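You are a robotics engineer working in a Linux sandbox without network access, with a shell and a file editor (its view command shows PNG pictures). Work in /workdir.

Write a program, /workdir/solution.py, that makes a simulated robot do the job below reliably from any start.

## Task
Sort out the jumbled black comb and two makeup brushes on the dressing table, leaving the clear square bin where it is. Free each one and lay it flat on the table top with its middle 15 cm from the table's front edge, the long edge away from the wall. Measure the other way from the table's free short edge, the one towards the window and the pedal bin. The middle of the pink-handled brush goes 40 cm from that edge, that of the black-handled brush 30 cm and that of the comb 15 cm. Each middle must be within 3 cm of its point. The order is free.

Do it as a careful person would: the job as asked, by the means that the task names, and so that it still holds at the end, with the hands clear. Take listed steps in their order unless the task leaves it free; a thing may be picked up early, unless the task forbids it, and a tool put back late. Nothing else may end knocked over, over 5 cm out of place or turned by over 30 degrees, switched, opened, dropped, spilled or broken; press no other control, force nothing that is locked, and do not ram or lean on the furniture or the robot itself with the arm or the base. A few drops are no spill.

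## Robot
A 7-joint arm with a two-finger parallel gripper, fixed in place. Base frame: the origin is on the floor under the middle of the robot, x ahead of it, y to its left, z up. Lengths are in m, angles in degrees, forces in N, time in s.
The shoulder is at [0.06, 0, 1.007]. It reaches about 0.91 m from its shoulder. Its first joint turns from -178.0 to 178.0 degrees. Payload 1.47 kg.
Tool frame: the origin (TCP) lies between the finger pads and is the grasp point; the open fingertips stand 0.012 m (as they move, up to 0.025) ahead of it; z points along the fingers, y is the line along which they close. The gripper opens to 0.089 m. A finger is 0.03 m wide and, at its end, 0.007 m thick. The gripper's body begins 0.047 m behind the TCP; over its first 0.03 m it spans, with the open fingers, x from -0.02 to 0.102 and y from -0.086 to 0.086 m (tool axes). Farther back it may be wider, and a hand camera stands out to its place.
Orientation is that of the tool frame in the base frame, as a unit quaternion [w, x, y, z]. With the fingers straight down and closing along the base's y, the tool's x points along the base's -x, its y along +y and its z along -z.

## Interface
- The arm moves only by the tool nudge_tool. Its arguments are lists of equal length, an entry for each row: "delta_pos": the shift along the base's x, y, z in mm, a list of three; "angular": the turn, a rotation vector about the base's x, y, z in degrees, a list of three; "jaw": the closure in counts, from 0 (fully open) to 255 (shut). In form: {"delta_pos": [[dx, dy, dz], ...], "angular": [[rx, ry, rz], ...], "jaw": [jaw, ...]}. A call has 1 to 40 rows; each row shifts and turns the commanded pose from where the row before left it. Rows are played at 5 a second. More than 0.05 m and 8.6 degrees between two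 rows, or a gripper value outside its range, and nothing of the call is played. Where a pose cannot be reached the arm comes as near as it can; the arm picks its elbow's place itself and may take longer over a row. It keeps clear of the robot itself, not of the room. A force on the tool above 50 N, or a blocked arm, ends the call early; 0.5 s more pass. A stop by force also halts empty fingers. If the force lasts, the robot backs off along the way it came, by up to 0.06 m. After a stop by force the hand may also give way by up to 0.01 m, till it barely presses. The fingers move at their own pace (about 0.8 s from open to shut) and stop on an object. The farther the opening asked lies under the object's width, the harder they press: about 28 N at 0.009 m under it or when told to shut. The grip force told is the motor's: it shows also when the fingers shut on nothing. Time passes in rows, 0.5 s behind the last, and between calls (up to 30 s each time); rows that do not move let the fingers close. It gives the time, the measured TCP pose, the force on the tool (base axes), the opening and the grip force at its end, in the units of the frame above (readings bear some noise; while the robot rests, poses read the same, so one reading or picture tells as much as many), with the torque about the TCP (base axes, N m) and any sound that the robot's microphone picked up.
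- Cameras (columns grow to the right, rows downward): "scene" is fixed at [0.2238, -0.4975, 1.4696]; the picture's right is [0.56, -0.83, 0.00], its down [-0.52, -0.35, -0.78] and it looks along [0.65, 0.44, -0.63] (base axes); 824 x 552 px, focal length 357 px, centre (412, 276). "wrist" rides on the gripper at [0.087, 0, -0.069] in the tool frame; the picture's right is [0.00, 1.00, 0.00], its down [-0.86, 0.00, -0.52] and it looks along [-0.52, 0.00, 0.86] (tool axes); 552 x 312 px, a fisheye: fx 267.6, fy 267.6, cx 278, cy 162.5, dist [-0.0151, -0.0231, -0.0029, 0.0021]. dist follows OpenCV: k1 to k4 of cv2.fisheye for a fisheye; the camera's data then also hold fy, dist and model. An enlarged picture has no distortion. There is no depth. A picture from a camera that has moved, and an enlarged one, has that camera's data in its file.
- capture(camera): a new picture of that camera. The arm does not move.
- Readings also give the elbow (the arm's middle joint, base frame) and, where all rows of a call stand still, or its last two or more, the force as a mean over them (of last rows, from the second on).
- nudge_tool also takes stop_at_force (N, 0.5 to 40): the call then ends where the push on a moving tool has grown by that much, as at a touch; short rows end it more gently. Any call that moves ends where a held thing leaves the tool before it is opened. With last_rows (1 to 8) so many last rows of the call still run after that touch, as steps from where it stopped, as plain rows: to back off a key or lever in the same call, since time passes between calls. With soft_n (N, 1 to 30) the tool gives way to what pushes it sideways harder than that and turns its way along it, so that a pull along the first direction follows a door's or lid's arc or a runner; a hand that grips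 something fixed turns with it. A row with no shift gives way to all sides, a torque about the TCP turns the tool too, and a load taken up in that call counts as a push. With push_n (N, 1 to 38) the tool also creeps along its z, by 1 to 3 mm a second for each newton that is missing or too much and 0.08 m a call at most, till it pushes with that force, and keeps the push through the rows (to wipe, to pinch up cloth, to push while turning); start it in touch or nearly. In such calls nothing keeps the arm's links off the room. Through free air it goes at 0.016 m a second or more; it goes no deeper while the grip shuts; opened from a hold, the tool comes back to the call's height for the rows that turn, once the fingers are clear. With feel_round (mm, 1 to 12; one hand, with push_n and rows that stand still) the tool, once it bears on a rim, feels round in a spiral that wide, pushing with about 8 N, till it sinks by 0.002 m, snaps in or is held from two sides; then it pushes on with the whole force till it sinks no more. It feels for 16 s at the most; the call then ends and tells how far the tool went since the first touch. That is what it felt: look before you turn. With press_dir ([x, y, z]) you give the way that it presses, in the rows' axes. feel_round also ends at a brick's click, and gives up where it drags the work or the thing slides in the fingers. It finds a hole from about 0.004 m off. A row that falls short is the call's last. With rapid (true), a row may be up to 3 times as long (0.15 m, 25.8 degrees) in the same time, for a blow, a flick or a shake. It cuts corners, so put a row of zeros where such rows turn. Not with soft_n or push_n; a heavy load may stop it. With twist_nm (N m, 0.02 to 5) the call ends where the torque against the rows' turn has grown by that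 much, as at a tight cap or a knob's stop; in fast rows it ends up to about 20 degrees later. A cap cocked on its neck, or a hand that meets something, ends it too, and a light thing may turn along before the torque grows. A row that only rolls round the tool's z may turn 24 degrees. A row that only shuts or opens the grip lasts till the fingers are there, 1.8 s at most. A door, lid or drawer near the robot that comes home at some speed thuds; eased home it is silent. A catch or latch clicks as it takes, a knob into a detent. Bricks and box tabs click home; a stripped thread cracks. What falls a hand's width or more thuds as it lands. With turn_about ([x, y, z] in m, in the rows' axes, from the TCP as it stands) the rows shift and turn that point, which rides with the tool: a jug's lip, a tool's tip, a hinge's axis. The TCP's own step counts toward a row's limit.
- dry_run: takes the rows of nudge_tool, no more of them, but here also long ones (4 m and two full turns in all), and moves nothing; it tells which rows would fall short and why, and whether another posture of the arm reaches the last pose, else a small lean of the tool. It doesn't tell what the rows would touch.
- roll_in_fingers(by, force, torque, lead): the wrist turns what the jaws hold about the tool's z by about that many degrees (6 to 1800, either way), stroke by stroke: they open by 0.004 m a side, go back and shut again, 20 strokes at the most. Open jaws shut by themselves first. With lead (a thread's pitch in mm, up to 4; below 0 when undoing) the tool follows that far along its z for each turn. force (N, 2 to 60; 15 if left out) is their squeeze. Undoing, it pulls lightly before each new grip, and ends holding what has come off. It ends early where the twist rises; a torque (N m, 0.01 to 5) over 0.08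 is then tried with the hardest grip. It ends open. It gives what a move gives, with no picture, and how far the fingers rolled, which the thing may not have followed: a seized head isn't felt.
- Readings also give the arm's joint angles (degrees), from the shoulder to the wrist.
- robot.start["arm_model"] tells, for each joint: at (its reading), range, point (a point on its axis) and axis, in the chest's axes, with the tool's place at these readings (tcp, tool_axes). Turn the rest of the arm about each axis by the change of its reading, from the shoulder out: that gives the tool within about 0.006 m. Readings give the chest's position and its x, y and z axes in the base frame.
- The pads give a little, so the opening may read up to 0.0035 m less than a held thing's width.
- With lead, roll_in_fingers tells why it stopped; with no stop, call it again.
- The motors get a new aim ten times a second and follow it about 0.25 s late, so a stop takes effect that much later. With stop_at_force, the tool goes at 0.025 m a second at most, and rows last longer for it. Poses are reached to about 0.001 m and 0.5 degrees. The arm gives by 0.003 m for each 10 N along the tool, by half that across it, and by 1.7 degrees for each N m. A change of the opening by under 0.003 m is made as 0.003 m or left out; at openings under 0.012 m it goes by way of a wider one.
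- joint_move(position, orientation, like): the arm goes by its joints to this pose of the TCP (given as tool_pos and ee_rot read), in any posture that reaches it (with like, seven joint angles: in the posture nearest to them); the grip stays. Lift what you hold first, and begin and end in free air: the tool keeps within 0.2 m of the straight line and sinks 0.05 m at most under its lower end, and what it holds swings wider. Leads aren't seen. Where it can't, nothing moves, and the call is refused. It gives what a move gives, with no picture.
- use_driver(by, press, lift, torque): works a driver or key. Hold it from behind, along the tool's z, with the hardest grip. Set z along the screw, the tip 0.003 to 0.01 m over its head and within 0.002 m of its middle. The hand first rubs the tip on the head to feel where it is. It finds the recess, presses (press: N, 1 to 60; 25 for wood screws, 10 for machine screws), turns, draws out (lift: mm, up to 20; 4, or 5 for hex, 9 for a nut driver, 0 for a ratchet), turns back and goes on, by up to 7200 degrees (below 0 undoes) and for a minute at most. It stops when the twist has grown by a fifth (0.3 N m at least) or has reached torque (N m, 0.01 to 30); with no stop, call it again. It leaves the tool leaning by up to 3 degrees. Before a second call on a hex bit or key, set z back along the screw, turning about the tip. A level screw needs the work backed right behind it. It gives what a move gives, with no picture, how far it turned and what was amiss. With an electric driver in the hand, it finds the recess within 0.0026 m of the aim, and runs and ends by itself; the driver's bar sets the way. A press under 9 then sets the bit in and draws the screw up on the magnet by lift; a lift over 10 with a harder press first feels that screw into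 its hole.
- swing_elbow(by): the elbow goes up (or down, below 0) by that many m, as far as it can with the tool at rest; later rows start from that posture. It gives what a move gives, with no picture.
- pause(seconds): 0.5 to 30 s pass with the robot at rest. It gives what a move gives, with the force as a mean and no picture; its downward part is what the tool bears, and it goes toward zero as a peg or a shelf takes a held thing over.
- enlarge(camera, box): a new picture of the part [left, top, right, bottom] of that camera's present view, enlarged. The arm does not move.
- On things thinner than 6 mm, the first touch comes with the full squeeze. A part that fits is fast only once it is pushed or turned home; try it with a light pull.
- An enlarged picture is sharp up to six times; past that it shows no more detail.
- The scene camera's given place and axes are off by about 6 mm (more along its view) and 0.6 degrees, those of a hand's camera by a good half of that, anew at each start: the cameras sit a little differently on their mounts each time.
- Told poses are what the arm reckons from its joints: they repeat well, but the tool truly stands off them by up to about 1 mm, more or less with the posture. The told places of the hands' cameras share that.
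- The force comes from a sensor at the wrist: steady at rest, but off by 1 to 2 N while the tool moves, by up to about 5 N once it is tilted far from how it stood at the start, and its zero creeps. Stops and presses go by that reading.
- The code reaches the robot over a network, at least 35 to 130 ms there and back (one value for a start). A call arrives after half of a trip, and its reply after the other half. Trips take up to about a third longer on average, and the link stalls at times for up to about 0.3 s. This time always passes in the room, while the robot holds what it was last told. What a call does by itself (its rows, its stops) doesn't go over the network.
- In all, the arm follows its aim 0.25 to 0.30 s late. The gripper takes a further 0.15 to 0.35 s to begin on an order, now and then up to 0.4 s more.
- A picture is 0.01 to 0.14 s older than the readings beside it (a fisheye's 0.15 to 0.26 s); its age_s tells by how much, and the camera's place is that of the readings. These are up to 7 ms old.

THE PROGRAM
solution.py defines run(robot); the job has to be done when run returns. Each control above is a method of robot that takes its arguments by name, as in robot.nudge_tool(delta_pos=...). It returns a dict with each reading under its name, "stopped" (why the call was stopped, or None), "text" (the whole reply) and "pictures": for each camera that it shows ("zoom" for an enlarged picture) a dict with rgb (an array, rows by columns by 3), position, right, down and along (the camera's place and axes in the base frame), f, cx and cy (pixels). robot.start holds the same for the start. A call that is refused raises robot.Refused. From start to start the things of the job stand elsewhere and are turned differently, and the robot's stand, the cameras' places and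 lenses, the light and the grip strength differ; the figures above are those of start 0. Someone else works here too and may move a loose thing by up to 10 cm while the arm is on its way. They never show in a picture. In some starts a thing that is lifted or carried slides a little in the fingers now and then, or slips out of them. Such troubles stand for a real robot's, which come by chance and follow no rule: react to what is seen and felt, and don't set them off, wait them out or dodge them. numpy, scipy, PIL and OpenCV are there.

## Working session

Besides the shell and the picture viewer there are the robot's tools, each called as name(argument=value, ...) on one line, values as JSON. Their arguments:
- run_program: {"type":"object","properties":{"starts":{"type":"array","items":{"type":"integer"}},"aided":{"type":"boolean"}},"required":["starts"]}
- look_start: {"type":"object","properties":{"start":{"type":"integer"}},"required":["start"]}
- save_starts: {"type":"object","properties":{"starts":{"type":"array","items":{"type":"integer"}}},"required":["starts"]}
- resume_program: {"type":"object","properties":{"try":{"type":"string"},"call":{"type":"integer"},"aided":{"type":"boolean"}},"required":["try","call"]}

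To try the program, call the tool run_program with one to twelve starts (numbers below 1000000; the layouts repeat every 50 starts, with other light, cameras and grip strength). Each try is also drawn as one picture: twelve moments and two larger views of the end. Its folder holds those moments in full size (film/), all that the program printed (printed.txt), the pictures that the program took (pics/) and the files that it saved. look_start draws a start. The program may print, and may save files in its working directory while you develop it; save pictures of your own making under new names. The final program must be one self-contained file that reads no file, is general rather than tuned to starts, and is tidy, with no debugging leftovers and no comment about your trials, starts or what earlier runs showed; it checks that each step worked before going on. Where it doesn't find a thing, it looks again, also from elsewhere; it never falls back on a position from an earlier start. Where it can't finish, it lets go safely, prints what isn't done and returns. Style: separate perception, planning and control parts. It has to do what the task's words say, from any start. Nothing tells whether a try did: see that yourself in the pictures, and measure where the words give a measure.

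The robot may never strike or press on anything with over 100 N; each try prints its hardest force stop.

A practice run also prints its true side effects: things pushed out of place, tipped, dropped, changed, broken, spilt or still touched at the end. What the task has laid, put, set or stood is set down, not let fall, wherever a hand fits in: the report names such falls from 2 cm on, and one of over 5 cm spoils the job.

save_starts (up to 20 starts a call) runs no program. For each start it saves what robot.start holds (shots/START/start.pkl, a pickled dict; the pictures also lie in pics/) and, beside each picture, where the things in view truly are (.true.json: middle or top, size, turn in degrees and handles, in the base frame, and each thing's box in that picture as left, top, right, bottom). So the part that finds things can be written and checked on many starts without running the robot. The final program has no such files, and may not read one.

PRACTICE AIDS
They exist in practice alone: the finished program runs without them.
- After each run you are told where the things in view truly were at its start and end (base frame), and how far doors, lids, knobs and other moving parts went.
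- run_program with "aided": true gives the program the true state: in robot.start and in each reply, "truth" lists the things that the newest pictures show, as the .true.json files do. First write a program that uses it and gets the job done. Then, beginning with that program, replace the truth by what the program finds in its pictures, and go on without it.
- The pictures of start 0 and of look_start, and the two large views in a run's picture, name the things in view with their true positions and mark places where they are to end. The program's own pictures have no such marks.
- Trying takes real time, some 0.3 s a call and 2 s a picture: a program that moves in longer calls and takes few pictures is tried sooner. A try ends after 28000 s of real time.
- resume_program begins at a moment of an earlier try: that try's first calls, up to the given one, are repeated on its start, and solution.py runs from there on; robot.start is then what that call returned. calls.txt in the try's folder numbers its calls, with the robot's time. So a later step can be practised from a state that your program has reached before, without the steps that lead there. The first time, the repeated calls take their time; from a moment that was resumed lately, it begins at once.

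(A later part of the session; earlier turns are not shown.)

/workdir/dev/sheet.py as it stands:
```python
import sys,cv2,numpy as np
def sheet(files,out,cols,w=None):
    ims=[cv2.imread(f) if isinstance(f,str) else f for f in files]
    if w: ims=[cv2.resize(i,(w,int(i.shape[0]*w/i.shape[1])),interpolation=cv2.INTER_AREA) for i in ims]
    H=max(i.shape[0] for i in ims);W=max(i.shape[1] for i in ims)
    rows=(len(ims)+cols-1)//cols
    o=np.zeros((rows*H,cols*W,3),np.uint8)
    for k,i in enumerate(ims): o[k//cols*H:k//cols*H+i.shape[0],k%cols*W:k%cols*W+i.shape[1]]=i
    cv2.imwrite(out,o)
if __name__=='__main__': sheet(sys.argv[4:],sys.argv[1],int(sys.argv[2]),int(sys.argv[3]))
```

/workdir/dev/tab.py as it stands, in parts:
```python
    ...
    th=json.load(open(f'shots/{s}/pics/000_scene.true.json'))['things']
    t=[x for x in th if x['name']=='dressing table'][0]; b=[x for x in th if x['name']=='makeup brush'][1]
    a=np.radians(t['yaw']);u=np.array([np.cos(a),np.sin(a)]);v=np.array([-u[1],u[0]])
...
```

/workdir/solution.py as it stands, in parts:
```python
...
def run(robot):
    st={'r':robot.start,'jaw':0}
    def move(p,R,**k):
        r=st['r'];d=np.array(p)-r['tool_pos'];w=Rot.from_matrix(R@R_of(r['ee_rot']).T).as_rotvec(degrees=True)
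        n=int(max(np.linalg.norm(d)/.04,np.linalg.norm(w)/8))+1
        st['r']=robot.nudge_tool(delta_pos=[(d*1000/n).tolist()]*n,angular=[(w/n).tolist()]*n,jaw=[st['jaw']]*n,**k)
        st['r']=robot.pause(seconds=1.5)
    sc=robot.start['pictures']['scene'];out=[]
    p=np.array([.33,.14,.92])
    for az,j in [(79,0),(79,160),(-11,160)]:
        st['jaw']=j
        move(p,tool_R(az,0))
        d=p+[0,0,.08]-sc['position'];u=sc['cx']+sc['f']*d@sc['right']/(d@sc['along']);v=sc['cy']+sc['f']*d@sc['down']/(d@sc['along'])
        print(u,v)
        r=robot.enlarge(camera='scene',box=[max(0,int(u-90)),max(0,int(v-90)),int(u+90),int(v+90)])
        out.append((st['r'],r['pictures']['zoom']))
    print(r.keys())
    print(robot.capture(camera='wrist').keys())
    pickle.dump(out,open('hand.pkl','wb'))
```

View /workdir/dev/a.png

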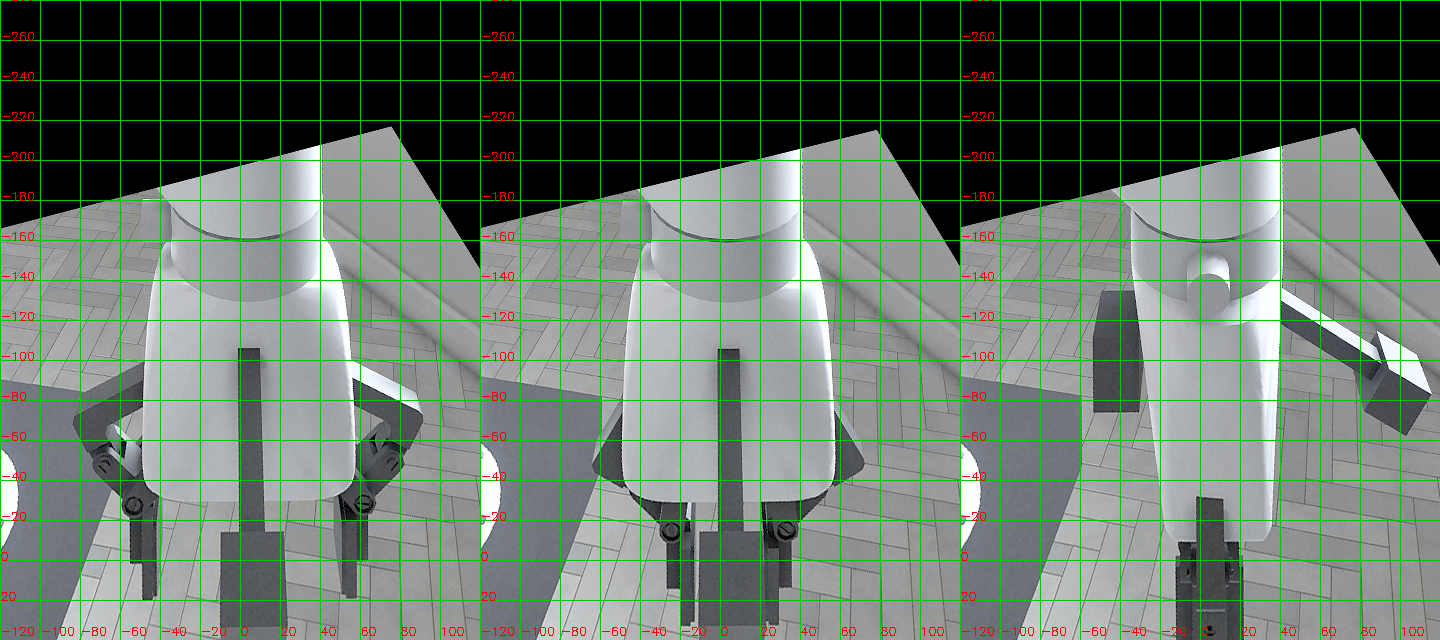

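View /workdir/dev/b.png

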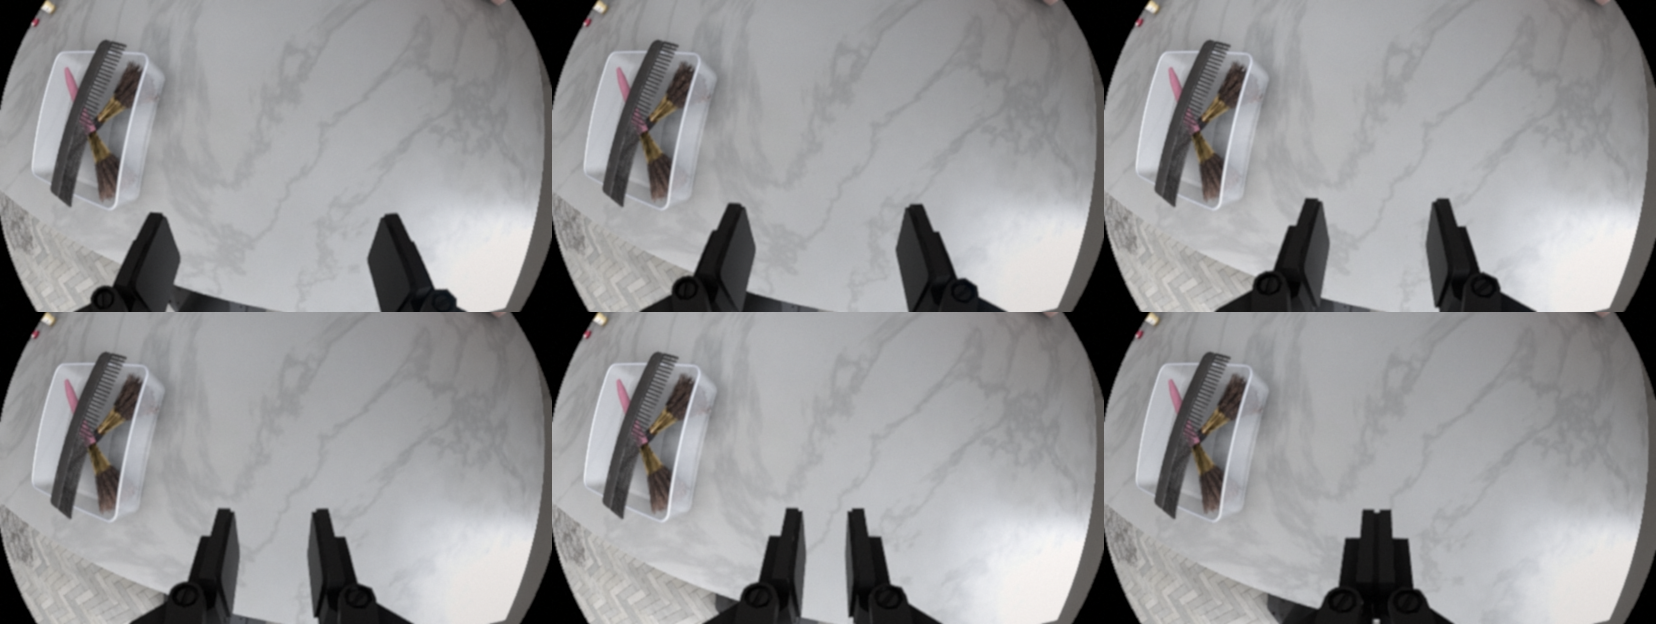

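```bash
cd /workdir; mkdir -p dev/src; cat > dev/src/00_head.py <<'E'
"""Take the comb and the two makeup brushes out of the bin and lay them out on the table.

Parts: shapes and geometry, perception (wrist camera), planning, control, and the job itself.
Lengths are in metres and angles in radians unless a name or a docstring says otherwise.
"""
import itertools
from dataclasses import dataclass

import cv2
import numpy as np
from scipy.spatial.transform import Rotation

# ======================================================================================
# Shapes and geometry
# ======================================================================================

DEG = np.pi / 180
UP = np.array([0.0, 0.0, 1.0])
COMB, PINK, BLACK = "comb", "pink-handled brush", "black-handled brush"

# Distance of each middle from the table's front edge and from its free short edge.
GOALS = {COMB: (0.15, 0.15), PINK: (0.15, 0.40), BLACK: (0.15, 0.30)}
GOAL_TOLERANCE = 0.03

# A thing's frame lies in its middle, with x along it (to a brush's head) and z upward.
COMB_HALF = np.array([0.0875, 0.02, 0.002])
BRUSH_HALF = 0.0865
BRUSH_PROFILE = np.array([(-0.0865, 0.003), (-0.070, 0.0055), (-0.035, 0.007), (0.005, 0.0055),
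                          (0.020, 0.007), (0.040, 0.0105), (0.078, 0.023), (0.0865, 0.010)])
BRUSH_HEAD_RADIUS = 0.0155
BIN_HALF, BIN_FOOT_HALF, BIN_HEIGHT, BIN_FLOOR = 0.0765, 0.068, 0.054, 0.003

FULL_OPENING = 0.0888
FINGER_HALF_WIDTH, FINGER_TIP_THICKNESS = 0.015, 0.007
CAMERA_PLACE = np.array([0.087, 0.0, -0.069])
SHOULDER = np.array([0.06, 0.0, 1.007])
FINGERS_DOWN = np.diag([1.0, -1.0, -1.0])


@dataclass(frozen=True, eq=False)
class Pose:
    """A frame: its origin p and its axes, the columns of R."""
    p: np.ndarray
    R: np.ndarray

    def __matmul__(self, other):
        return Pose(self.p + self.R @ other.p, self.R @ other.R)

    def inverse(self):
        return Pose(-self.R.T @ self.p, self.R.T)

    def to_world(self, points):
        return np.asarray(points) @ self.R.T + self.p

    def to_local(self, points):
        return (np.asarray(points) - self.p) @ self.R

    def shifted(self, by):
        return Pose(self.p + by, self.R)

    def at_height(self, z):
        return self.shifted(UP * (z - self.p[2]))


def unit(v):
    return v / np.maximum(np.linalg.norm(v, axis=-1, keepdims=True), 1e-12)


def wrap(angle):
    return (angle + np.pi) % (2 * np.pi) - np.pi


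def heading(v):
    return np.arctan2(v[1], v[0])


def level(angle):
    """The level unit vector with this heading."""
    return np.array([np.cos(angle), np.sin(angle), 0.0])


def turn(axes, angles):
    return Rotation.from_euler(axes, angles).as_matrix()


def turn_between(start, end):
    return Rotation.from_matrix(end @ start.T).as_rotvec()


def brush_radius(x):
    return np.interp(x, *BRUSH_PROFILE.T)


def rest_height(name):
    """Height of a thing's middle over the surface that it lies flat on."""
    return COMB_HALF[2] if name == COMB else BRUSH_HEAD_RADIUS


def fingertip_reach(opening):
    """How far the fingertips stand ahead of the TCP; they swing on a parallel linkage."""
    return np.sqrt(0.055 ** 2 - (0.0355 - (FULL_OPENING - opening) / 2) ** 2) - 0.030


def finger_boxes(opening):
    """The fingers and their links as boxes (low corner, high corner) in the tool frame."""
    tip, boxes = fingertip_reach(opening), []
    for near, far, thick in ((0.0, 0.018, FINGER_TIP_THICKNESS), (0.018, 0.038, 0.014),
                             (0.038, 0.055, 0.026), (0.055, 0.100, 0.043)):
        for inner, outer in ((opening / 2, opening / 2 + thick), (-opening / 2 - thick, -opening / 2)):
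            boxes.append([(-FINGER_HALF_WIDTH, inner, tip - far), (FINGER_HALF_WIDTH, outer, tip - near)])
    return np.array(boxes)


def hand_boxes(opening):
    """The fingers, the gripper's body and the camera as boxes in the tool frame."""
    body = [[(-0.030, -0.055, -0.075), (0.030, 0.055, -0.045)],
            [(-0.058, -0.055, -0.250), (0.045, 0.055, -0.070)],
            [(0.065, -0.018, -0.105), (0.114, 0.018, -0.056)]]
    return np.concatenate([finger_boxes(opening), body])


def box_corners(boxes):
    picks = np.array(list(itertools.product((0, 1), repeat=3)))
    return boxes[:, picks, np.arange(3)]

E
cat > dev/src/20_plan.py <<'E'

# ======================================================================================
# Planning
# ======================================================================================

ARM_LENGTH, WRIST_OFFSET, HAND_LENGTH = 0.648, 0.076, 0.247


@dataclass(frozen=True, eq=False)
class Grasp:
    tool: Pose      # the tool's pose at the grasp
    width: float    # the thing's width between the pads
    opening: float  # the opening with which the fingers come down
    cost: float


def spare_reach(tool):
    """How much farther the arm could stretch with the tool at this pose."""
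    offset = tool.to_local(SHOULDER) + [0.0, 0.0, HAND_LENGTH]
    return ARM_LENGTH - np.hypot(np.hypot(offset[0], offset[1]) - WRIST_OFFSET, offset[2])


def lean_and_twist(tool):
    """Split the tool's orientation into a lean from the vertical (a rotation vector) and a twist.

    The twist is zero with the camera on the side away from the robot, where the last joint
    stands in the middle of its range.
    """
    z = tool.R[:, 2]
    lean = unit(np.cross(-UP, z)) * np.arccos(np.clip(-z[2], -1, 1))
    x = Rotation.from_rotvec(-lean).apply(tool.R[:, 0])
    return lean, wrap(heading(x) - heading(tool.p - SHOULDER))


def tool_path(start, end, step, angle_step, twist_now=None):
    """Poses on the straight way to end, turning so that the last joint keeps off its stops."""
    (lean0, twist0), (lean1, twist1) = lean_and_twist(start), lean_and_twist(end)
    if twist_now is not None:
        twist0 = twist_now + wrap(twist0 - twist_now)
    bearing = heading(start.p - SHOULDER)
    spin = wrap(heading(end.p - SHOULDER) - bearing) + twist1 - twist0
    angle = abs(spin) + np.linalg.norm(lean1 - lean0)
    count = int(max(np.linalg.norm(end.p - start.p) / step, angle / angle_step)) + 1
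    return [Pose(start.p + t * (end.p - start.p),
                 Rotation.from_rotvec(lean0 + t * (lean1 - lean0)).as_matrix()
                 @ turn("z", bearing + twist0 + t * spin) @ FINGERS_DOWN)
            for t in np.arange(1, count + 1) / count]


def aim_camera(eye, target):
    """The tool pose that puts the wrist camera at eye and points it at target."""
    along = unit(target - eye)
    right = unit(np.cross(along, level(heading(target - SHOULDER))))
    camera_in_tool = np.column_stack([(0, 1, 0), (-0.8555, 0, -0.5178), (-0.5178, 0, 0.8555)])
    R = np.column_stack([right, np.cross(along, right), along]) @ camera_in_tool.T
    return Pose(eye - R @ CAMERA_PLACE, R)


def viewing_pose(target, outward, sideways, height):
    """A pose for a look at target from this offset, drawn in as far as the reach asks."""
    out = level(heading(target - SHOULDER))
    eye = target + outward * out + sideways * np.cross(UP, out) + height * UP
    for back in np.arange(0.0, 0.6, 0.01):
        tool = aim_camera(eye - back * out, target)
        if spare_reach(tool) > 0.025:
            break
    return tool


def posture_cost(tool):
    """How awkward a pose is for the arm; infinite where it is out of reach."""
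    lean, twist = lean_and_twist(tool)
    spare, tilt = spare_reach(tool), np.linalg.norm(lean)
    if spare < 0.004 or abs(twist) > 150 * DEG or tilt > 62 * DEG:
        return np.inf
    return (tilt / (30 * DEG)) ** 2 + 0.4 * (twist / (90 * DEG)) ** 2 + (max(0.0, 0.035 - spare) / 0.015) ** 2


def thing_spheres(name, pose):
    """Spheres (x, y, z, radius) that fill a thing."""
    if name == COMB:
        x, y = np.meshgrid(np.linspace(-1, 1, 24), np.linspace(-1, 1, 5))
        centres = np.column_stack([x.ravel(), y.ravel(), np.zeros(x.size)]) * (COMB_HALF - COMB_HALF[2])
        radii = np.full(len(centres), COMB_HALF[2])
    else:
        x = np.linspace(0.003 - BRUSH_HALF, BRUSH_HALF - 0.012, 30)
        centres, radii = np.outer(x, [1, 0, 0]), np.where(x > 0.045, BRUSH_HEAD_RADIUS, brush_radius(x))
    return np.column_stack([pose.to_world(centres), radii])


def bin_spheres(pose):
    """Spheres (x, y, z, radius) along the walls of the bin, whose frame lies on the table."""
    t, one = np.linspace(-1, 1, 22), np.ones(22)
    ring = np.column_stack([np.r_[t, t, one, -one], np.r_[one, -one, t, t], np.zeros(88)])
    centres = np.concatenate([ring * (BIN_FOOT_HALF + h * (BIN_HALF - 0.002 - BIN_FOOT_HALF))
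                              + UP * h * (BIN_HEIGHT - 0.002) for h in (0.1, 0.4, 0.7, 1.0)])
    return np.column_stack([pose.to_world(centres), np.full(len(centres), 0.002)])


def hand_clearance(tool, opening, spheres):
    """The least distance between the hand and these spheres."""
    boxes, centres = hand_boxes(opening), tool.to_local(spheres[:, :3])[:, None]
    gaps = np.maximum(np.maximum(boxes[:, 0] - centres, centres - boxes[:, 1]), 0)
    return np.min(np.linalg.norm(gaps, axis=2) - spheres[:, 3:], initial=1.0)


def sphere_clearance(a, b):
    """The least distance between two sets of spheres, as seen from above."""
    gaps = np.linalg.norm(a[:, None, :2] - b[:, :2], axis=2) - a[:, 3:] - b[:, 3]
    return np.min(gaps, initial=1.0)


def hand_bottom(tool, *openings):
    """Height of the hand's lowest point at any of these openings."""
    return min(tool.to_world(box_corners(hand_boxes(o)))[..., 2].min() for o in openings)


@dataclass(eq=False)
class World:
    """What is known of the scene.

    The table's frame lies on its top in the free front corner, with x towards the wall and y
    along the front edge.
    """
    table: Pose
    things: dict
    bin: Pose = None

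    @property
    def top(self):
        return self.table.p[2]

    def goal(self, name):
        return self.table.to_world([*GOALS[name], rest_height(name)])

    def miss(self, name):
        return np.linalg.norm((self.things[name].p - self.goal(name))[:2])

    def lies_flat(self, name):
        pose = self.things[name]
        return pose.p[2] < self.top + rest_height(name) + 0.008 and abs(pose.R[2, 0]) < np.sin(10 * DEG)

    def in_bin(self, point):
        return self.bin is not None and np.abs(self.bin.to_local(point)[:2]).max() < BIN_HALF

    def obstacles(self, but):
        spheres = [thing_spheres(name, pose) for name, pose in self.things.items() if name != but]
        if self.bin is not None:
            spheres.append(bin_spheres(self.bin))
        return np.concatenate(spheres + [np.zeros((0, 4))])

    def lying_on(self, name):
        """The things that cross over this one."""
        low, found = thing_spheres(name, self.things[name]), []
        for other in self.things.keys() - {name}:
            high = thing_spheres(other, self.things[other])
            gaps = np.linalg.norm(low[:, None, :2] - high[:, :2], axis=2) - low[:, 3:] - high[:, 3]
            i, j = np.nonzero(gaps < 0)
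            if len(i) and np.mean(high[j, 2] - low[i, 2]) > 0.002:
                found.append(other)
        return found


def grip_in_thing(station, bite, pitch, roll, flip):
    """The tool's orientation and the middle of the fingertips in a thing's frame.

    The thing's axis crosses the pads around x = station, and their leading corner passes the axis
    by bite.
    """
    R = turn("x", roll) @ turn("z", flip) @ turn("y", -pitch) @ FINGERS_DOWN
    sin, cos = abs(np.sin(pitch)), np.cos(pitch)
    covered = min(2 * FINGER_HALF_WIDTH, bite / max(sin, 1e-6))
    contact = np.array([np.sign(pitch) * (covered / 2 - FINGER_HALF_WIDTH), 0, (covered / 2 * sin - bite) / cos])
    return Pose(np.array([station, 0, 0]) - R @ contact, R)


def plan_grasps(world, name):
    """Grasps of a thing that the arm reaches with the hand clear of all else, best first."""
    pose, obstacles = world.things[name], world.obstacles(name)
    obstacles = obstacles[np.linalg.norm(obstacles[:, :3] - pose.p, axis=1) < 0.25]
    floor = world.top + BIN_FLOOR * world.in_bin(pose.p)
    if name == COMB:
        stations, rolls, best_station = np.arange(-0.04, 0.041, 0.01), [0.0], 0.0
        bites, plays = (0.008,), (0.022, 0.012)
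    else:
        stations, rolls, best_station = np.arange(-0.055, 0.02, 0.01), np.arange(-20, 21, 10) * DEG, -0.015
        bites, plays = (0.012, 0.009), (0.022, 0.012)
    grasps = []
    for station, pitch, roll, flip, bite in itertools.product(
            stations, np.arange(-30, 51, 5) * DEG, rolls, (0, np.pi), bites):
        width = 2 * (COMB_HALF[1] if name == COMB else brush_radius(station))
        tips = pose @ grip_in_thing(station, bite, pitch, roll, flip)
        tool = tips.shifted(-tips.R[:, 2] * fingertip_reach(width))
        cost = (posture_cost(tool) + ((station - best_station) / 0.03) ** 2 + (pitch / (35 * DEG)) ** 2
                + (roll / (25 * DEG)) ** 2 + 0.5 * (bite < bites[0]))
        if not np.isfinite(cost):
            continue
        for play in plays:
            if hand_bottom(tool, width, width + play) < floor + 0.002:
                continue
            clearance = hand_clearance(tool, width + play, obstacles)
            if clearance > 0.001:
                tight = (max(0.0, 0.012 - clearance) / 0.005) ** 2 + 1.0 * (play < plays[0])
                grasps.append(Grasp(tool, width, width + play, cost + tight))
            if clearance > 0.007:
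                break
    return sorted(grasps, key=lambda grasp: grasp.cost)


def plan_layings(world, name, held, opening, middle):
    """Tool poses, with their costs, that lay a held thing flat at middle, best first.

    held is the thing's pose in the tool frame. Square to the front edge is best, as it leaves
    the most room between neighbours.
    """
    axis = held.R[:, 0]
    normal = unit(np.cross(axis, [0, 1, 0]))
    normal = -normal * np.sign(normal[2])
    held = Pose(held.p, np.column_stack([axis, np.cross(normal, axis), normal]))
    obstacles, layings = world.obstacles(name), []
    for yaw in np.arange(0, 360, 15) * DEG:
        lying = Pose(middle, world.table.R @ turn("z", yaw))
        tool = lying @ held.inverse()
        cost = posture_cost(tool) + 6 * abs(np.sin(yaw))
        if np.isfinite(cost):
            clearance = min(hand_clearance(tool, opening, obstacles),
                            sphere_clearance(thing_spheres(name, lying), obstacles))
            if clearance > 0.003:
                layings.append((cost + (max(0.0, 0.02 - clearance) / 0.008) ** 2, tool))
    return sorted(layings, key=lambda laying: laying[0])


def plan_transfers(world, name, middle):
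    """Pairs of a grasp and the tool pose that lays the thing down from it, best first."""
    transfers = []
    for grasp in plan_grasps(world, name)[:80]:
        held = grasp.tool.inverse() @ world.things[name]
        for cost, tool in plan_layings(world, name, held, grasp.opening, middle)[:1]:
            transfers.append((grasp.cost + cost, grasp, tool))
    return [transfer[1:] for transfer in sorted(transfers, key=lambda transfer: transfer[0])]


def carrying_height(world, name, held, tools):
    """The TCP height at which a held thing passes over all else in these tool orientations."""
    obstacles = world.obstacles(name)
    highest = np.max(obstacles[:, 2] + obstacles[:, 3], initial=world.top + BIN_HEIGHT)
    hang = 0.0
    for tool in tools:
        spheres = thing_spheres(name, tool @ held)
        bottom = min(np.min(spheres[:, 2] - spheres[:, 3]), hand_bottom(tool, 0.02))
        hang = max(hang, tool.p[2] - bottom)
    return highest + hang + 0.02

E
cat > dev/src/30_ctrl.py <<'E'

# ======================================================================================
# Control
# ======================================================================================


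class Arm:
    """Moves the tool and the fingers and keeps the newest readings."""

    def __init__(self, robot):
        self.robot = robot
        self.reading = robot.start
        self.jaw = self.counts(self.width)

    @staticmethod
    def counts(opening):
        return int(np.clip(round(254 * (1 - opening / FULL_OPENING)), 0, 255))

    @property
    def tool(self):
        w, x, y, z = self.reading["ee_rot"]
        return Pose(np.array(self.reading["tool_pos"]), Rotation.from_quat([x, y, z, w]).as_matrix())

    @property
    def width(self):
        return self.reading["width"]

    def rows(self, waypoints, step, angle_step):
        """Shifts (mm) and turns (degrees) that lead through the waypoints."""
        path, twist = [self.tool], -self.reading["joint angles"][6] * DEG
        for waypoint in waypoints:
            path += tool_path(path[-1], waypoint, step, angle_step, twist)
            twist = None
        return ([((b.p - a.p) * 1000).tolist() for a, b in zip(path, path[1:])],
                [(turn_between(a.R, b.R) / DEG).tolist() for a, b in zip(path, path[1:])])

    def reaches(self, *waypoints):
        shifts, turns = self.rows(waypoints, 0.15, 25 * DEG)
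        try:
            reply = self.robot.dry_run(delta_pos=shifts, angular=turns, jaw=[self.jaw] * len(shifts))
        except self.robot.Refused:
            return False
        return "fall short" not in reply["text"]

    def move(self, *waypoints, step=0.04, angle_step=8 * DEG, **options):
        """Go through the waypoints; tell whether the tool got to the last one unhindered."""
        shifts, turns = self.rows(waypoints, step, angle_step)
        for i in range(0, len(shifts), 40):
            part = slice(i, i + 40)
            self.reading = self.robot.nudge_tool(delta_pos=shifts[part], angular=turns[part],
                                                 jaw=[self.jaw] * len(shifts[part]), **options)
            if self.reading["stopped"]:
                return False
        return np.linalg.norm(self.tool.p - waypoints[-1].p) < 0.008

    def set_opening(self, opening):
        self.jaw = self.counts(opening)
        self.reading = self.robot.nudge_tool(delta_pos=[[0, 0, 0]], angular=[[0, 0, 0]], jaw=[self.jaw])

    def rest(self, seconds=0.6):
        self.reading = self.robot.pause(seconds=seconds)

E
cat > dev/aided_tail.py <<'E'

import pickle
def run(robot):
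    arm=Arm(robot); log=[]; T={}
    def note(tr):
        br=[x for x in tr if x['name']=='makeup brush']
        for x in tr:
            if x['name']!='makeup brush': T[x['name']]=x
        if len(br)==2: T[PINK],T[BLACK]=br
        elif len(br)==1 and PINK in T:
            same=[n for n in (PINK,BLACK) if np.linalg.norm(np.subtract(T[n]['centre'],br[0]['centre']))<.003]
            T[same[0] if same else T.get('cur',PINK)]=br[0]
    def snap(tag,zoom=False):
        arm.rest()
        r=robot.enlarge(camera='wrist',box=[128,12,428,312]) if zoom else robot.capture(camera='wrist')
        note(r['truth'])
        log.append(dict(tag=tag,pic=list(r['pictures'].values())[0],p=arm.tool.p,R=arm.tool.R,w=arm.width,truth=dict(T),raw=r['truth']))
    note(robot.start['truth'])
    t=T['dressing table'];R=turn('z',(t['yaw']+90)*DEG)
    table=Pose(np.array(t['top'])-R@[.36,.69,0],R)
    def tp(n): x=T[n];return Pose(np.array(x['centre']),turn('ZY',[x['yaw']*DEG,x['tilt']*DEG]))
    def world():
        b=T.get('square bin')
        return World(table,{n:tp(n) for n in GOALS},b and Pose(np.array(b['centre'][:2]+[.76]),turn('z',b['yaw']*DEG)))
    def mv(tag,*w,**k):
        ok=arm.move(*w,**k)
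        if not ok: print(tag,'stopped',arm.reading['stopped'],(arm.tool.p-w[-1].p).round(4),arm.reading['force'],arm.reading['joint angles'])
        return ok
    def look(tag,c):
        for o,s in [(-.07,.1),(-.07,-.1),(.03,0)]:
            mv(tag,viewing_pose(c,o,s,.26));snap(tag,True)
    try:
        az=heading(arm.tool.p-SHOULDER)
        for d in (-28,0,28):
            o=level(az+d*DEG);mv('survey',aim_camera(SHOULDER+.5*o+.28*UP,SHOULDER+.62*o-.25*UP));snap('survey')
        for eye in ([.10,.30,.36],[.12,.10,.36]):
            mv('corner',aim_camera(table.to_world(eye),table.to_world([.08,.15,0])));snap('corner')
        for n in (COMB,PINK,BLACK):
            T['cur']=n
            c=tp(n).p.copy();c[2]=.79
            look('bin',c)
            W=world();tr=plan_transfers(W,n,W.goal(n))
            for k,(g,lay) in enumerate(tr[:10]):
                held=g.tool.inverse()@W.things[n];h=carrying_height(W,n,held,[g.tool,lay])
                if arm.reaches(g.tool.at_height(h+.02),g.tool,g.tool.at_height(h),lay.at_height(h),lay): break
            print(n,T[n],'cand',k,len(tr),'cost %.2f'%g.cost,'held',held.p.round(4),held.R[:,0].round(2),'spare',round(spare_reach(g.tool),3),round(spare_reach(lay),3),'open',round(g.opening,3),'h',round(h,3))
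            mv('hover',g.tool.at_height(h+.02));arm.set_opening(g.opening);snap('hover')
            if np.linalg.norm(tp(n).p-W.things[n].p)>.003: print('MOVED',T)
            mv('down',g.tool,step=.005,stop_at_force=5)
            arm.set_opening(max(g.width-.012,0));print('grip',arm.width,arm.reading['grasp_force'],arm.reading['force'])
            mv('lift',g.tool.at_height(h),step=.015);snap('held')
            hh=arm.tool.inverse()@tp(n);print('  lifted',hh.p.round(4),hh.R[:,0].round(2),arm.width)
            mv('carry',lay.at_height(h),step=.025,angle_step=6*DEG);snap('held')
            hh=arm.tool.inverse()@tp(n);print('  carried',hh.p.round(4),hh.R[:,0].round(2),arm.width)
            lay=lay.shifted(UP*max(0,W.top-hand_bottom(lay,g.width)))
            mv('lower',lay.shifted(.012*UP),step=.015)
            mv('touch',lay.shifted(-.004*UP),step=.001,stop_at_force=3)
            arm.set_opening(g.opening)
            mv('up',lay.at_height(h+.02),step=.02)
        arm.set_opening(FULL_OPENING)
        look('end',table.to_world([.15,.28,.02]))
    finally:
        pickle.dump(log,open('log.pkl','wb'))
E
cat dev/src/00_head.py dev/src/20_plan.py dev/src/30_ctrl.py dev/aided_tail.py > solution.py; df -h /workdir | tail -1
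```

```text
/dev/vda        252G  1.5G   80G   2% /
```

run_program(starts=[13,8], aided=true)

```text
start 13: the program ran to its end; ended at 154 s after 103 calls; force stops 0; side effects: makeup brush doesn't lie flat; picture: runs/007_start13/film.png
truly, at the start (base frame, m): comb middle [0.363, 0.457, 0.816], turned 35.0 degrees; dressing table top [0.466, 0.665, 0.76], turned -45.0 degrees; makeup brush middle [0.351, 0.462, 0.792], turned -89.0 degrees; makeup brush middle [0.356, 0.464, 0.779], turned 0.0 degrees; square bin middle [0.356, 0.464, 0.787], turned -45.0 degrees
truly, at the end (base frame, m): comb middle [0.7, 0.135, 0.762], turned 45.0 degrees; dressing table top [0.466, 0.665, 0.76], turned -45.0 degrees; makeup brush middle [0.372, 0.479, 0.8], turned 167.0 degrees; makeup brush middle [0.595, 0.241, 0.776], turned 46.0 degrees; square bin middle [0.356, 0.464, 0.787], turned -45.0 degrees; beauty fridge door middle [0.904, 0.411, 0.902], turned to 0.0 degrees (shut 0.0, open 115.0)
truly, parts that move: beauty fridge door turns from 0 (shut) to 115 (open) degrees: 0 at the start, 0 to 0 on the way, 0 at the end; kitchen scale tare button slides from 0 (shut) to 2 (open) mm: -0 at the start, -0 to -0 on the way, -0 at the end
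comb {'name': 'comb', 'centre': [0.363, 0.457, 0.816], 'size': [0.175, 0.04, 0.004], 'yaw': 35.0, 'tilt': 0, 'foot_top_z': [0.814, 0.818]} cand 0 80 cost 0.71 held [0.0197 0.     0.0219] [ 0.98 -0.    0.17] spare 0.232 0.124 open 0.062 h 0.878
grip 0.04 27.5 [0.2, 0.0, 0.7]
  lifted [0.0203 0.0002 0.022 ] [0.98 0.01 0.17] 0.04
  carried [0.0202 0.0009 0.0223] [ 0.99 -0.    0.17] 0.04
touch stopped stopped in row 15: the force on the tool changed by as much as was asked; the commanded pose now lies on the row's line, as far along as the tool got [0.0003 0.0004 0.0044] [-0.1, 0.2, 0.5] [142.5, -62.8, -116.3, 91.6, -60.0, 55.7, -4.4]
pink-handled brush {'name': 'makeup brush', 'centre': [0.351, 0.462, 0.792], 'size': [0.173, 0.031, 0.031], 'yaw': -89.0, 'tilt': 25, 'foot_top_z': [0.756, 0.829]} cand 0 80 cost 0.83 held [-0.0345 -0.      0.0215] [-0.98  0.    0.17] spare 0.205 0.085 open 0.036 h 0.911
grip 0.0019 0.0 [0.2, -0.1, 0.7]
  lifted [-0.0577 -0.0029  0.1076] [-0.98  0.06  0.19] 0.0019
  carried [-0.035  -0.2297  0.1275] [-0.49  0.69  0.53] 0.0019
touch stopped stopped in row 16: the force on the tool changed by as much as was asked; the commanded pose now lies on the row's line, as far along as the tool got [ 0.0001 -0.0005  0.0002] [0.0, -0.2, 0.8] [173.9, -70.2, -109.0, 78.1, -62.4, 86.5, 19.9]
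black-handled brush {'name': 'makeup brush', 'centre': [0.356, 0.465, 0.779], 'size': [0.173, 0.031, 0.031], 'yaw': 0.0, 'tilt': 3, 'foot_top_z': [0.763, 0.796]} cand 0 80 cost 3.55 held [0.0345 0.     0.0215] [0.98 0.   0.17] spare 0.205 0.212 open 0.026 h 0.889
grip 0.0128 27.6 [0.6, 0.2, 0.4]
  lifted [0.0346 0.0001 0.0213] [0.99 0.   0.15] 0.0128
  carried [ 0.0352 -0.0003  0.0207] [0.97 0.   0.23] 0.0128
touch stopped stopped in row 11: the force on the tool changed by as much as was asked; the commanded pose now lies on the row's line, as far along as the tool got [0.0007 0.     0.0065] [0.6, 0.2, 0.7] [60.9, 31.9, -40.6, 116.2, 42.2, 35.9, -52.4]
end stopped None [-0.0126 -0.0309 -0.0018] [0.3, -0.4, 0.5] [176.3, -19.5, -158.2, 98.4, -174.1, -31.6, 171.7]

start 8: the program ran to its end; ended at 154 s after 103 calls; force stops 0; side effects: none; picture: runs/007_start8/film.png
truly, at the start (base frame, m): comb middle [0.868, 0.04, 0.816], turned -10.0 degrees; dressing table top [0.9, 0.19, 0.76], turned -90.0 degrees; makeup brush middle [0.863, 0.052, 0.792], turned -134.0 degrees; makeup brush middle [0.868, 0.05, 0.779], turned -45.0 degrees; lip balm stick cap middle [0.84, 0.41, 0.816], turned -90.0 degrees
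truly, at the end (base frame, m): comb middle [0.689, -0.349, 0.762], turned 0.0 degrees; dressing table top [0.9, 0.19, 0.76], turned -90.0 degrees; makeup brush middle [0.688, -0.1, 0.776], turned -177.0 degrees; makeup brush middle [0.69, -0.198, 0.776], turned 0.0 degrees; square bin middle [0.868, 0.05, 0.787], turned -90.0 degrees; beauty fridge door middle [1.03, -0.299, 0.902], turned to 0.0 degrees (shut 0.0, open 115.0); upper table drawer middle [0.726, -0.315, 0.521], slid to 0.0 (shut 0.0, open 0.46); beauty fridge switch middle [1.086, -0.354, 1.041], slid to 0.012 (shut 0.0, open 0.012)
truly, parts that move: beauty fridge door turns from 0 (shut) to 115 (open) degrees: 0 at the start, 0 to 0 on the way, 0 at the end; kitchen scale tare button slides from 0 (shut) to 2 (open) mm: -0 at the start, -0 to -0 on the way, -0 at the end; upper table drawer slides from 0 (shut) to 460 (open) mm: 0 at the start, 0 to 0 on the way, 0 at the end; beauty fridge switch slides from 0 (shut) to 12 (open) mm: 12 at the start, 12 to 12 on the way, 12 at the end
comb {'name': 'comb', 'centre': [0.868, 0.04, 0.816], 'size': [0.175, 0.04, 0.004], 'yaw': -10.0, 'tilt': 0, 'foot_top_z': [0.814, 0.818]} cand 0 60 cost 1.70 held [0.0126 0.     0.0279] [0.91 0.   0.42] spare 0.032 0.106 open 0.062 h 0.88
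grip 0.0399 27.5 [0.0, 0.0, -0.4]
  lifted [ 0.0134 -0.0001  0.0278] [ 0.9  -0.01  0.43] 0.0399
  carried [0.0126 0.     0.0278] [ 0.9  -0.    0.44] 0.0399
touch stopped stopped in row 15: the force on the tool changed by as much as was asked; the commanded pose now lies on the row's line, as far along as the tool got [-0.0008  0.0002  0.0046] [-0.5, 0.5, 0.2] [-63.1, 53.5, 38.0, 89.0, -28.4, 27.1, -19.7]
pink-handled brush {'name': 'makeup brush', 'centre': [0.863, 0.052, 0.792], 'size': [0.173, 0.031, 0.031], 'yaw': -134.0, 'tilt': 25, 'foot_top_z': [0.756, 0.829]} cand 0 80 cost 2.62 held [-0.0349  0.      0.0112] [-1.   -0.   -0.09] spare 0.032 0.073 open 0.036 h 0.907
grip 0.0137 28.4 [0.1, 0.3, -0.1]
  lifted [-0.0356  0.0012  0.0106] [-0.99 -0.01 -0.11] 0.0137
  carried [-0.0344  0.0016  0.0103] [-0.99  0.06  0.14] 0.0137
touch stopped stopped in row 10: the force on the tool changed by as much as was asked; the commanded pose now lies on the row's line, as far along as the tool got [-0.0001  0.0009  0.0087] [0.4, 0.0, 0.7] [-34.8, 54.6, 39.0, 76.5, -36.4, 56.4, 10.1]
black-handled brush {'name': 'makeup brush', 'centre': [0.868, 0.05, 0.779], 'size': [0.173, 0.031, 0.031], 'yaw': -45.0, 'tilt': 0, 'foot_top_z': [0.763, 0.795]} cand 0 16 cost 8.90 held [ 0.0002 -0.      0.0221] [0.91 0.   0.42] spare 0.013 0.164 open 0.024 h 0.869
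grip 0.0141 27.8 [0.0, 0.0, -0.2]
  lifted [ 0.0005 -0.0009  0.0225] [ 0.9  -0.02  0.43] 0.0141
  carried [ 0.0006 -0.0008  0.0222] [ 0.82 -0.    0.58] 0.0141
touch stopped stopped in row 15: the force on the tool changed by as much as was asked; the commanded pose now lies on the row's line, as far along as the tool got [-0.0001 -0.0009  0.0042] [0.0, -0.4, 0.5] [-61.2, 48.7, 45.6, 102.8, -52.7, 24.0, 12.8]
```

```bash
cd /workdir; cat > dev/showlog.py <<'E'
import sys,pickle,cv2
sys.path.insert(0,'dev')
from sheet import sheet
L=pickle.load(open(sys.argv[1]+'/log.pkl','rb'))
idx=[int(i) for i in sys.argv[2].split(',')] if len(sys.argv)>2 and sys.argv[2]!='all' else range(len(L))
ims=[]
for i in idx:
    im=L[i]['pic']['rgb'][...,::-1].copy();cv2.putText(im,f"{i} {L[i]['tag']}",(5,25),0,.9,(0,255,255),2);ims.append(im)
sheet(ims,'dev/a.png',int(sys.argv[3]) if len(sys.argv)>3 else 4,int(sys.argv[4]) if len(sys.argv)>4 else 400)
E
python3 dev/showlog.py runs/007_start13 0,1,2,3,4,8,9,10,13,14,15,19; python3 -c "
import pickle
for i,l in enumerate(pickle.load(open('runs/007_start13/log.pkl','rb'))):
    if 12<i<21: print(i,l['tag'],[(x['centre'],x['yaw'],x['tilt']) for x in l['raw'] if 'brush' in x['name']])
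"; sed -n 48,64p runs/007_start13/calls.txt
```

```text
13 bin [([0.351, 0.462, 0.792], -89.0, 25), ([0.356, 0.464, 0.779], 0.0, 0)]
14 hover [([0.351, 0.462, 0.792], -89.0, 25), ([0.356, 0.464, 0.779], 0.0, 0)]
15 held [([0.348, 0.462, 0.792], -85.0, 26), ([0.356, 0.465, 0.779], 0.0, 3)]
16 held [([0.348, 0.462, 0.792], -85.0, 26), ([0.356, 0.465, 0.779], 0.0, 3)]
17 bin [([0.348, 0.462, 0.792], -85.0, 26), ([0.356, 0.465, 0.779], 0.0, 3)]
18 bin [([0.348, 0.462, 0.792], -85.0, 26), ([0.356, 0.465, 0.779], 0.0, 3)]
19 bin [([0.348, 0.462, 0.792], -85.0, 26), ([0.356, 0.465, 0.779], 0.0, 3)]
20 hover [([0.348, 0.462, 0.792], -85.0, 26), ([0.356, 0.465, 0.779], 0.0, 3)]
48 69.9 s nudge_tool
49 71.1 s pause
50 71.1 s enlarge
51 73.0 s dry_run
52 75.5 s nudge_tool
53 76.9 s nudge_tool
54 78.0 s pause
55 78.1 s capture
56 83.1 s nudge_tool
57 85.1 s nudge_tool
58 86.9 s nudge_tool
59 88.0 s pause
60 88.1 s capture
61 91.1 s nudge_tool
62 92.2 s pause
63 92.2 s capture
64 94.4 s nudge_tool
```

View /workdir/dev/a.png

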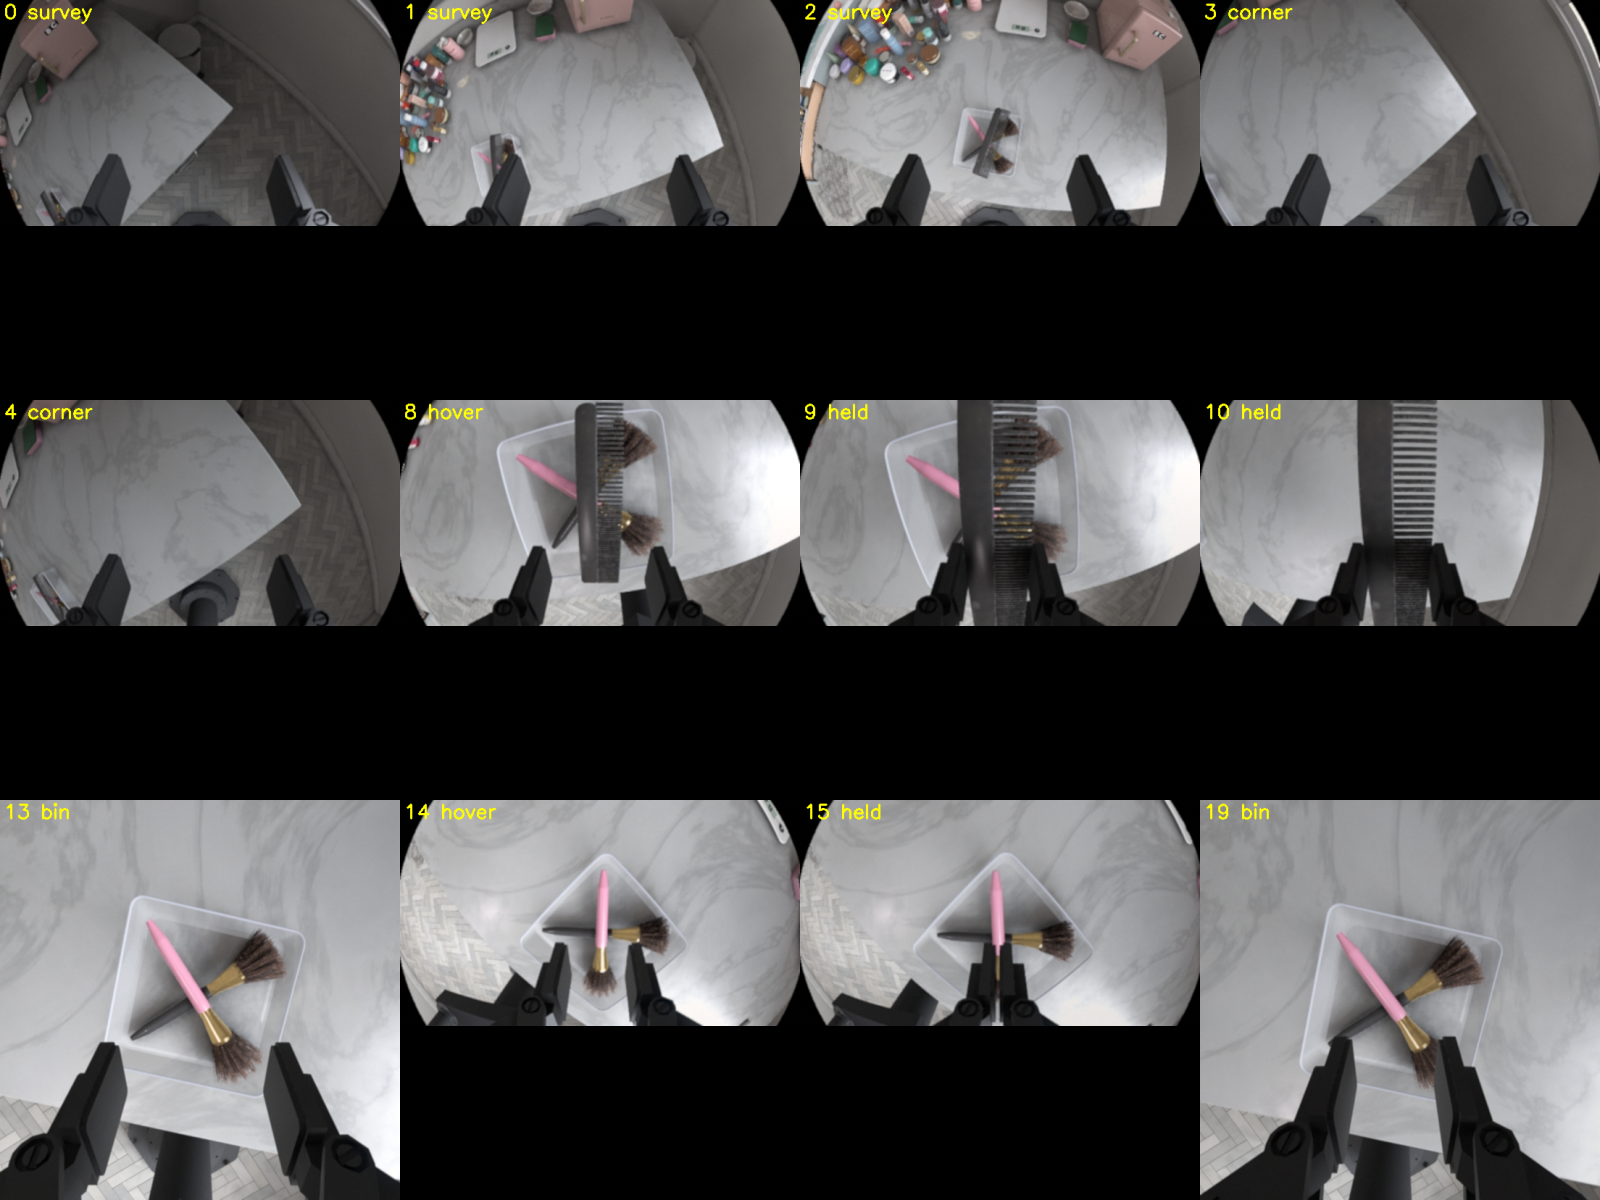

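```bash
cd /workdir; cat > dev/t_tail.py <<'E'

def run(robot):
    arm=Arm(robot)
    def st(tag):
        r=robot.capture(camera='wrist')
        print(tag,arm.width,arm.reading['grasp_force'],arm.reading['stopped'],arm.reading['force'],arm.tool.p,[(x['centre'],x['yaw'],x['tilt']) for x in r['truth'] if 'brush' in x['name']])
    st('start')
    for o in (.024,.018,.014,.011,.007,.002):
        arm.set_opening(o);st(o)
    print(arm.reading['text'])
E
cat dev/src/00_head.py dev/src/20_plan.py dev/src/30_ctrl.py dev/t_tail.py > solution.py
```

```text
(no output)
```

resume_program(try="runs/007_start13", call=56, aided=true)

```text
start 13: the program ran to its end; ended at 92 s after 13 calls; force stops 0; side effects: makeup brush is still touched; picture: runs/008_start13/film.png
truly, at the start (base frame, m): comb middle [0.363, 0.457, 0.816], turned 35.0 degrees; dressing table top [0.466, 0.665, 0.76], turned -45.0 degrees; makeup brush middle [0.351, 0.462, 0.792], turned -89.0 degrees; makeup brush middle [0.356, 0.464, 0.779], turned 0.0 degrees; square bin middle [0.356, 0.464, 0.787], turned -45.0 degrees
truly, at the end (base frame, m): comb middle [0.7, 0.135, 0.762], turned 45.0 degrees; dressing table top [0.466, 0.665, 0.76], turned -45.0 degrees; makeup brush middle [0.346, 0.463, 0.791], turned -89.0 degrees; makeup brush middle [0.356, 0.464, 0.779], turned 0.0 degrees; square bin middle [0.356, 0.464, 0.787], turned -45.0 degrees
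truly, parts that move: beauty fridge door turns from 0 (shut) to 115 (open) degrees: 0 at the start, 0 to 0 on the way, 0 at the end; kitchen scale tare button slides from 0 (shut) to 2 (open) mm: -0 at the start, -0 to -0 on the way, -0 at the end; upper table drawer slides from 0 (shut) to 460 (open) mm: 0 at the start, 0 to 0 on the way, 0 at the end
start 0.036 0.1 None [0.1, -0.1, 0.3] [0.3493 0.4902 0.8207] [([0.351, 0.462, 0.792], -89.0, 25), ([0.356, 0.464, 0.779], 0.0, 0)]
0.024 0.024 0.1 None [0.0, 0.0, 0.2] [0.3493 0.4901 0.8204] [([0.351, 0.462, 0.792], -89.0, 25), ([0.356, 0.464, 0.779], 0.0, 0)]
0.018 0.0179 0.1 None [0.0, 0.0, 0.3] [0.3493 0.4901 0.8204] [([0.351, 0.462, 0.792], -89.0, 25), ([0.356, 0.464, 0.779], 0.0, 0)]
0.014 0.0141 0.1 None [0.2, -0.1, 0.3] [0.3493 0.4901 0.8204] [([0.349, 0.462, 0.792], -88.0, 26), ([0.356, 0.464, 0.779], 0.0, 0)]
0.011 0.0112 0.5 None [0.0, 0.0, 0.4] [0.3492 0.4901 0.8204] [([0.348, 0.462, 0.792], -87.0, 26), ([0.356, 0.464, 0.779], 0.0, 0)]
0.007 0.0051 0.8 stopped in row 1: the held thing left the tool; the commanded pose is now the measured one [-0.1, 0.0, 0.8] [0.3491 0.4902 0.8207] [([0.346, 0.463, 0.792], -89.0, 30), ([0.356, 0.464, 0.779], 0.0, 2)]
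0.002 0.0 22.2 None [0.1, 0.2, 0.8] [0.3488 0.4903 0.8216] [([0.346, 0.463, 0.791], -89.0, 41), ([0.356, 0.464, 0.779], 0.0, 0)]
clock: 92.2
tool_pos: [0.3488, 0.4903, 0.8216]
ee_rot: [-0.094, 0.694, 0.708, 0.094]
force: [0.1, 0.2, 0.8]
mean force: [0.03, 0.07, 0.69]
ft_torque: [-0.04, 0.02, 0.01]
width: 0.0
grasp_force: 22.2
joint angles: [175.1, -53.3, -109.3, 112.9, -60.6, 46.3, 3.2]
elbow: [0.309, 0.0291, 1.168]
joints allow a turn about the tool's z of: [170.0, -180.0]
chest position: [0.0, -0.0, 1.0071]
chest axes: [[1.0, 0.0, 0.0], [0.0, 1.0, 0.0], [0.0, 0.0, 1.0]]
```

```bash
cd /workdir; python3 dev/sheet.py dev/a.png 3 0 $(ls runs/008_start13/pics/*wrist.png | tail -6)
```

```text
(no output)
```

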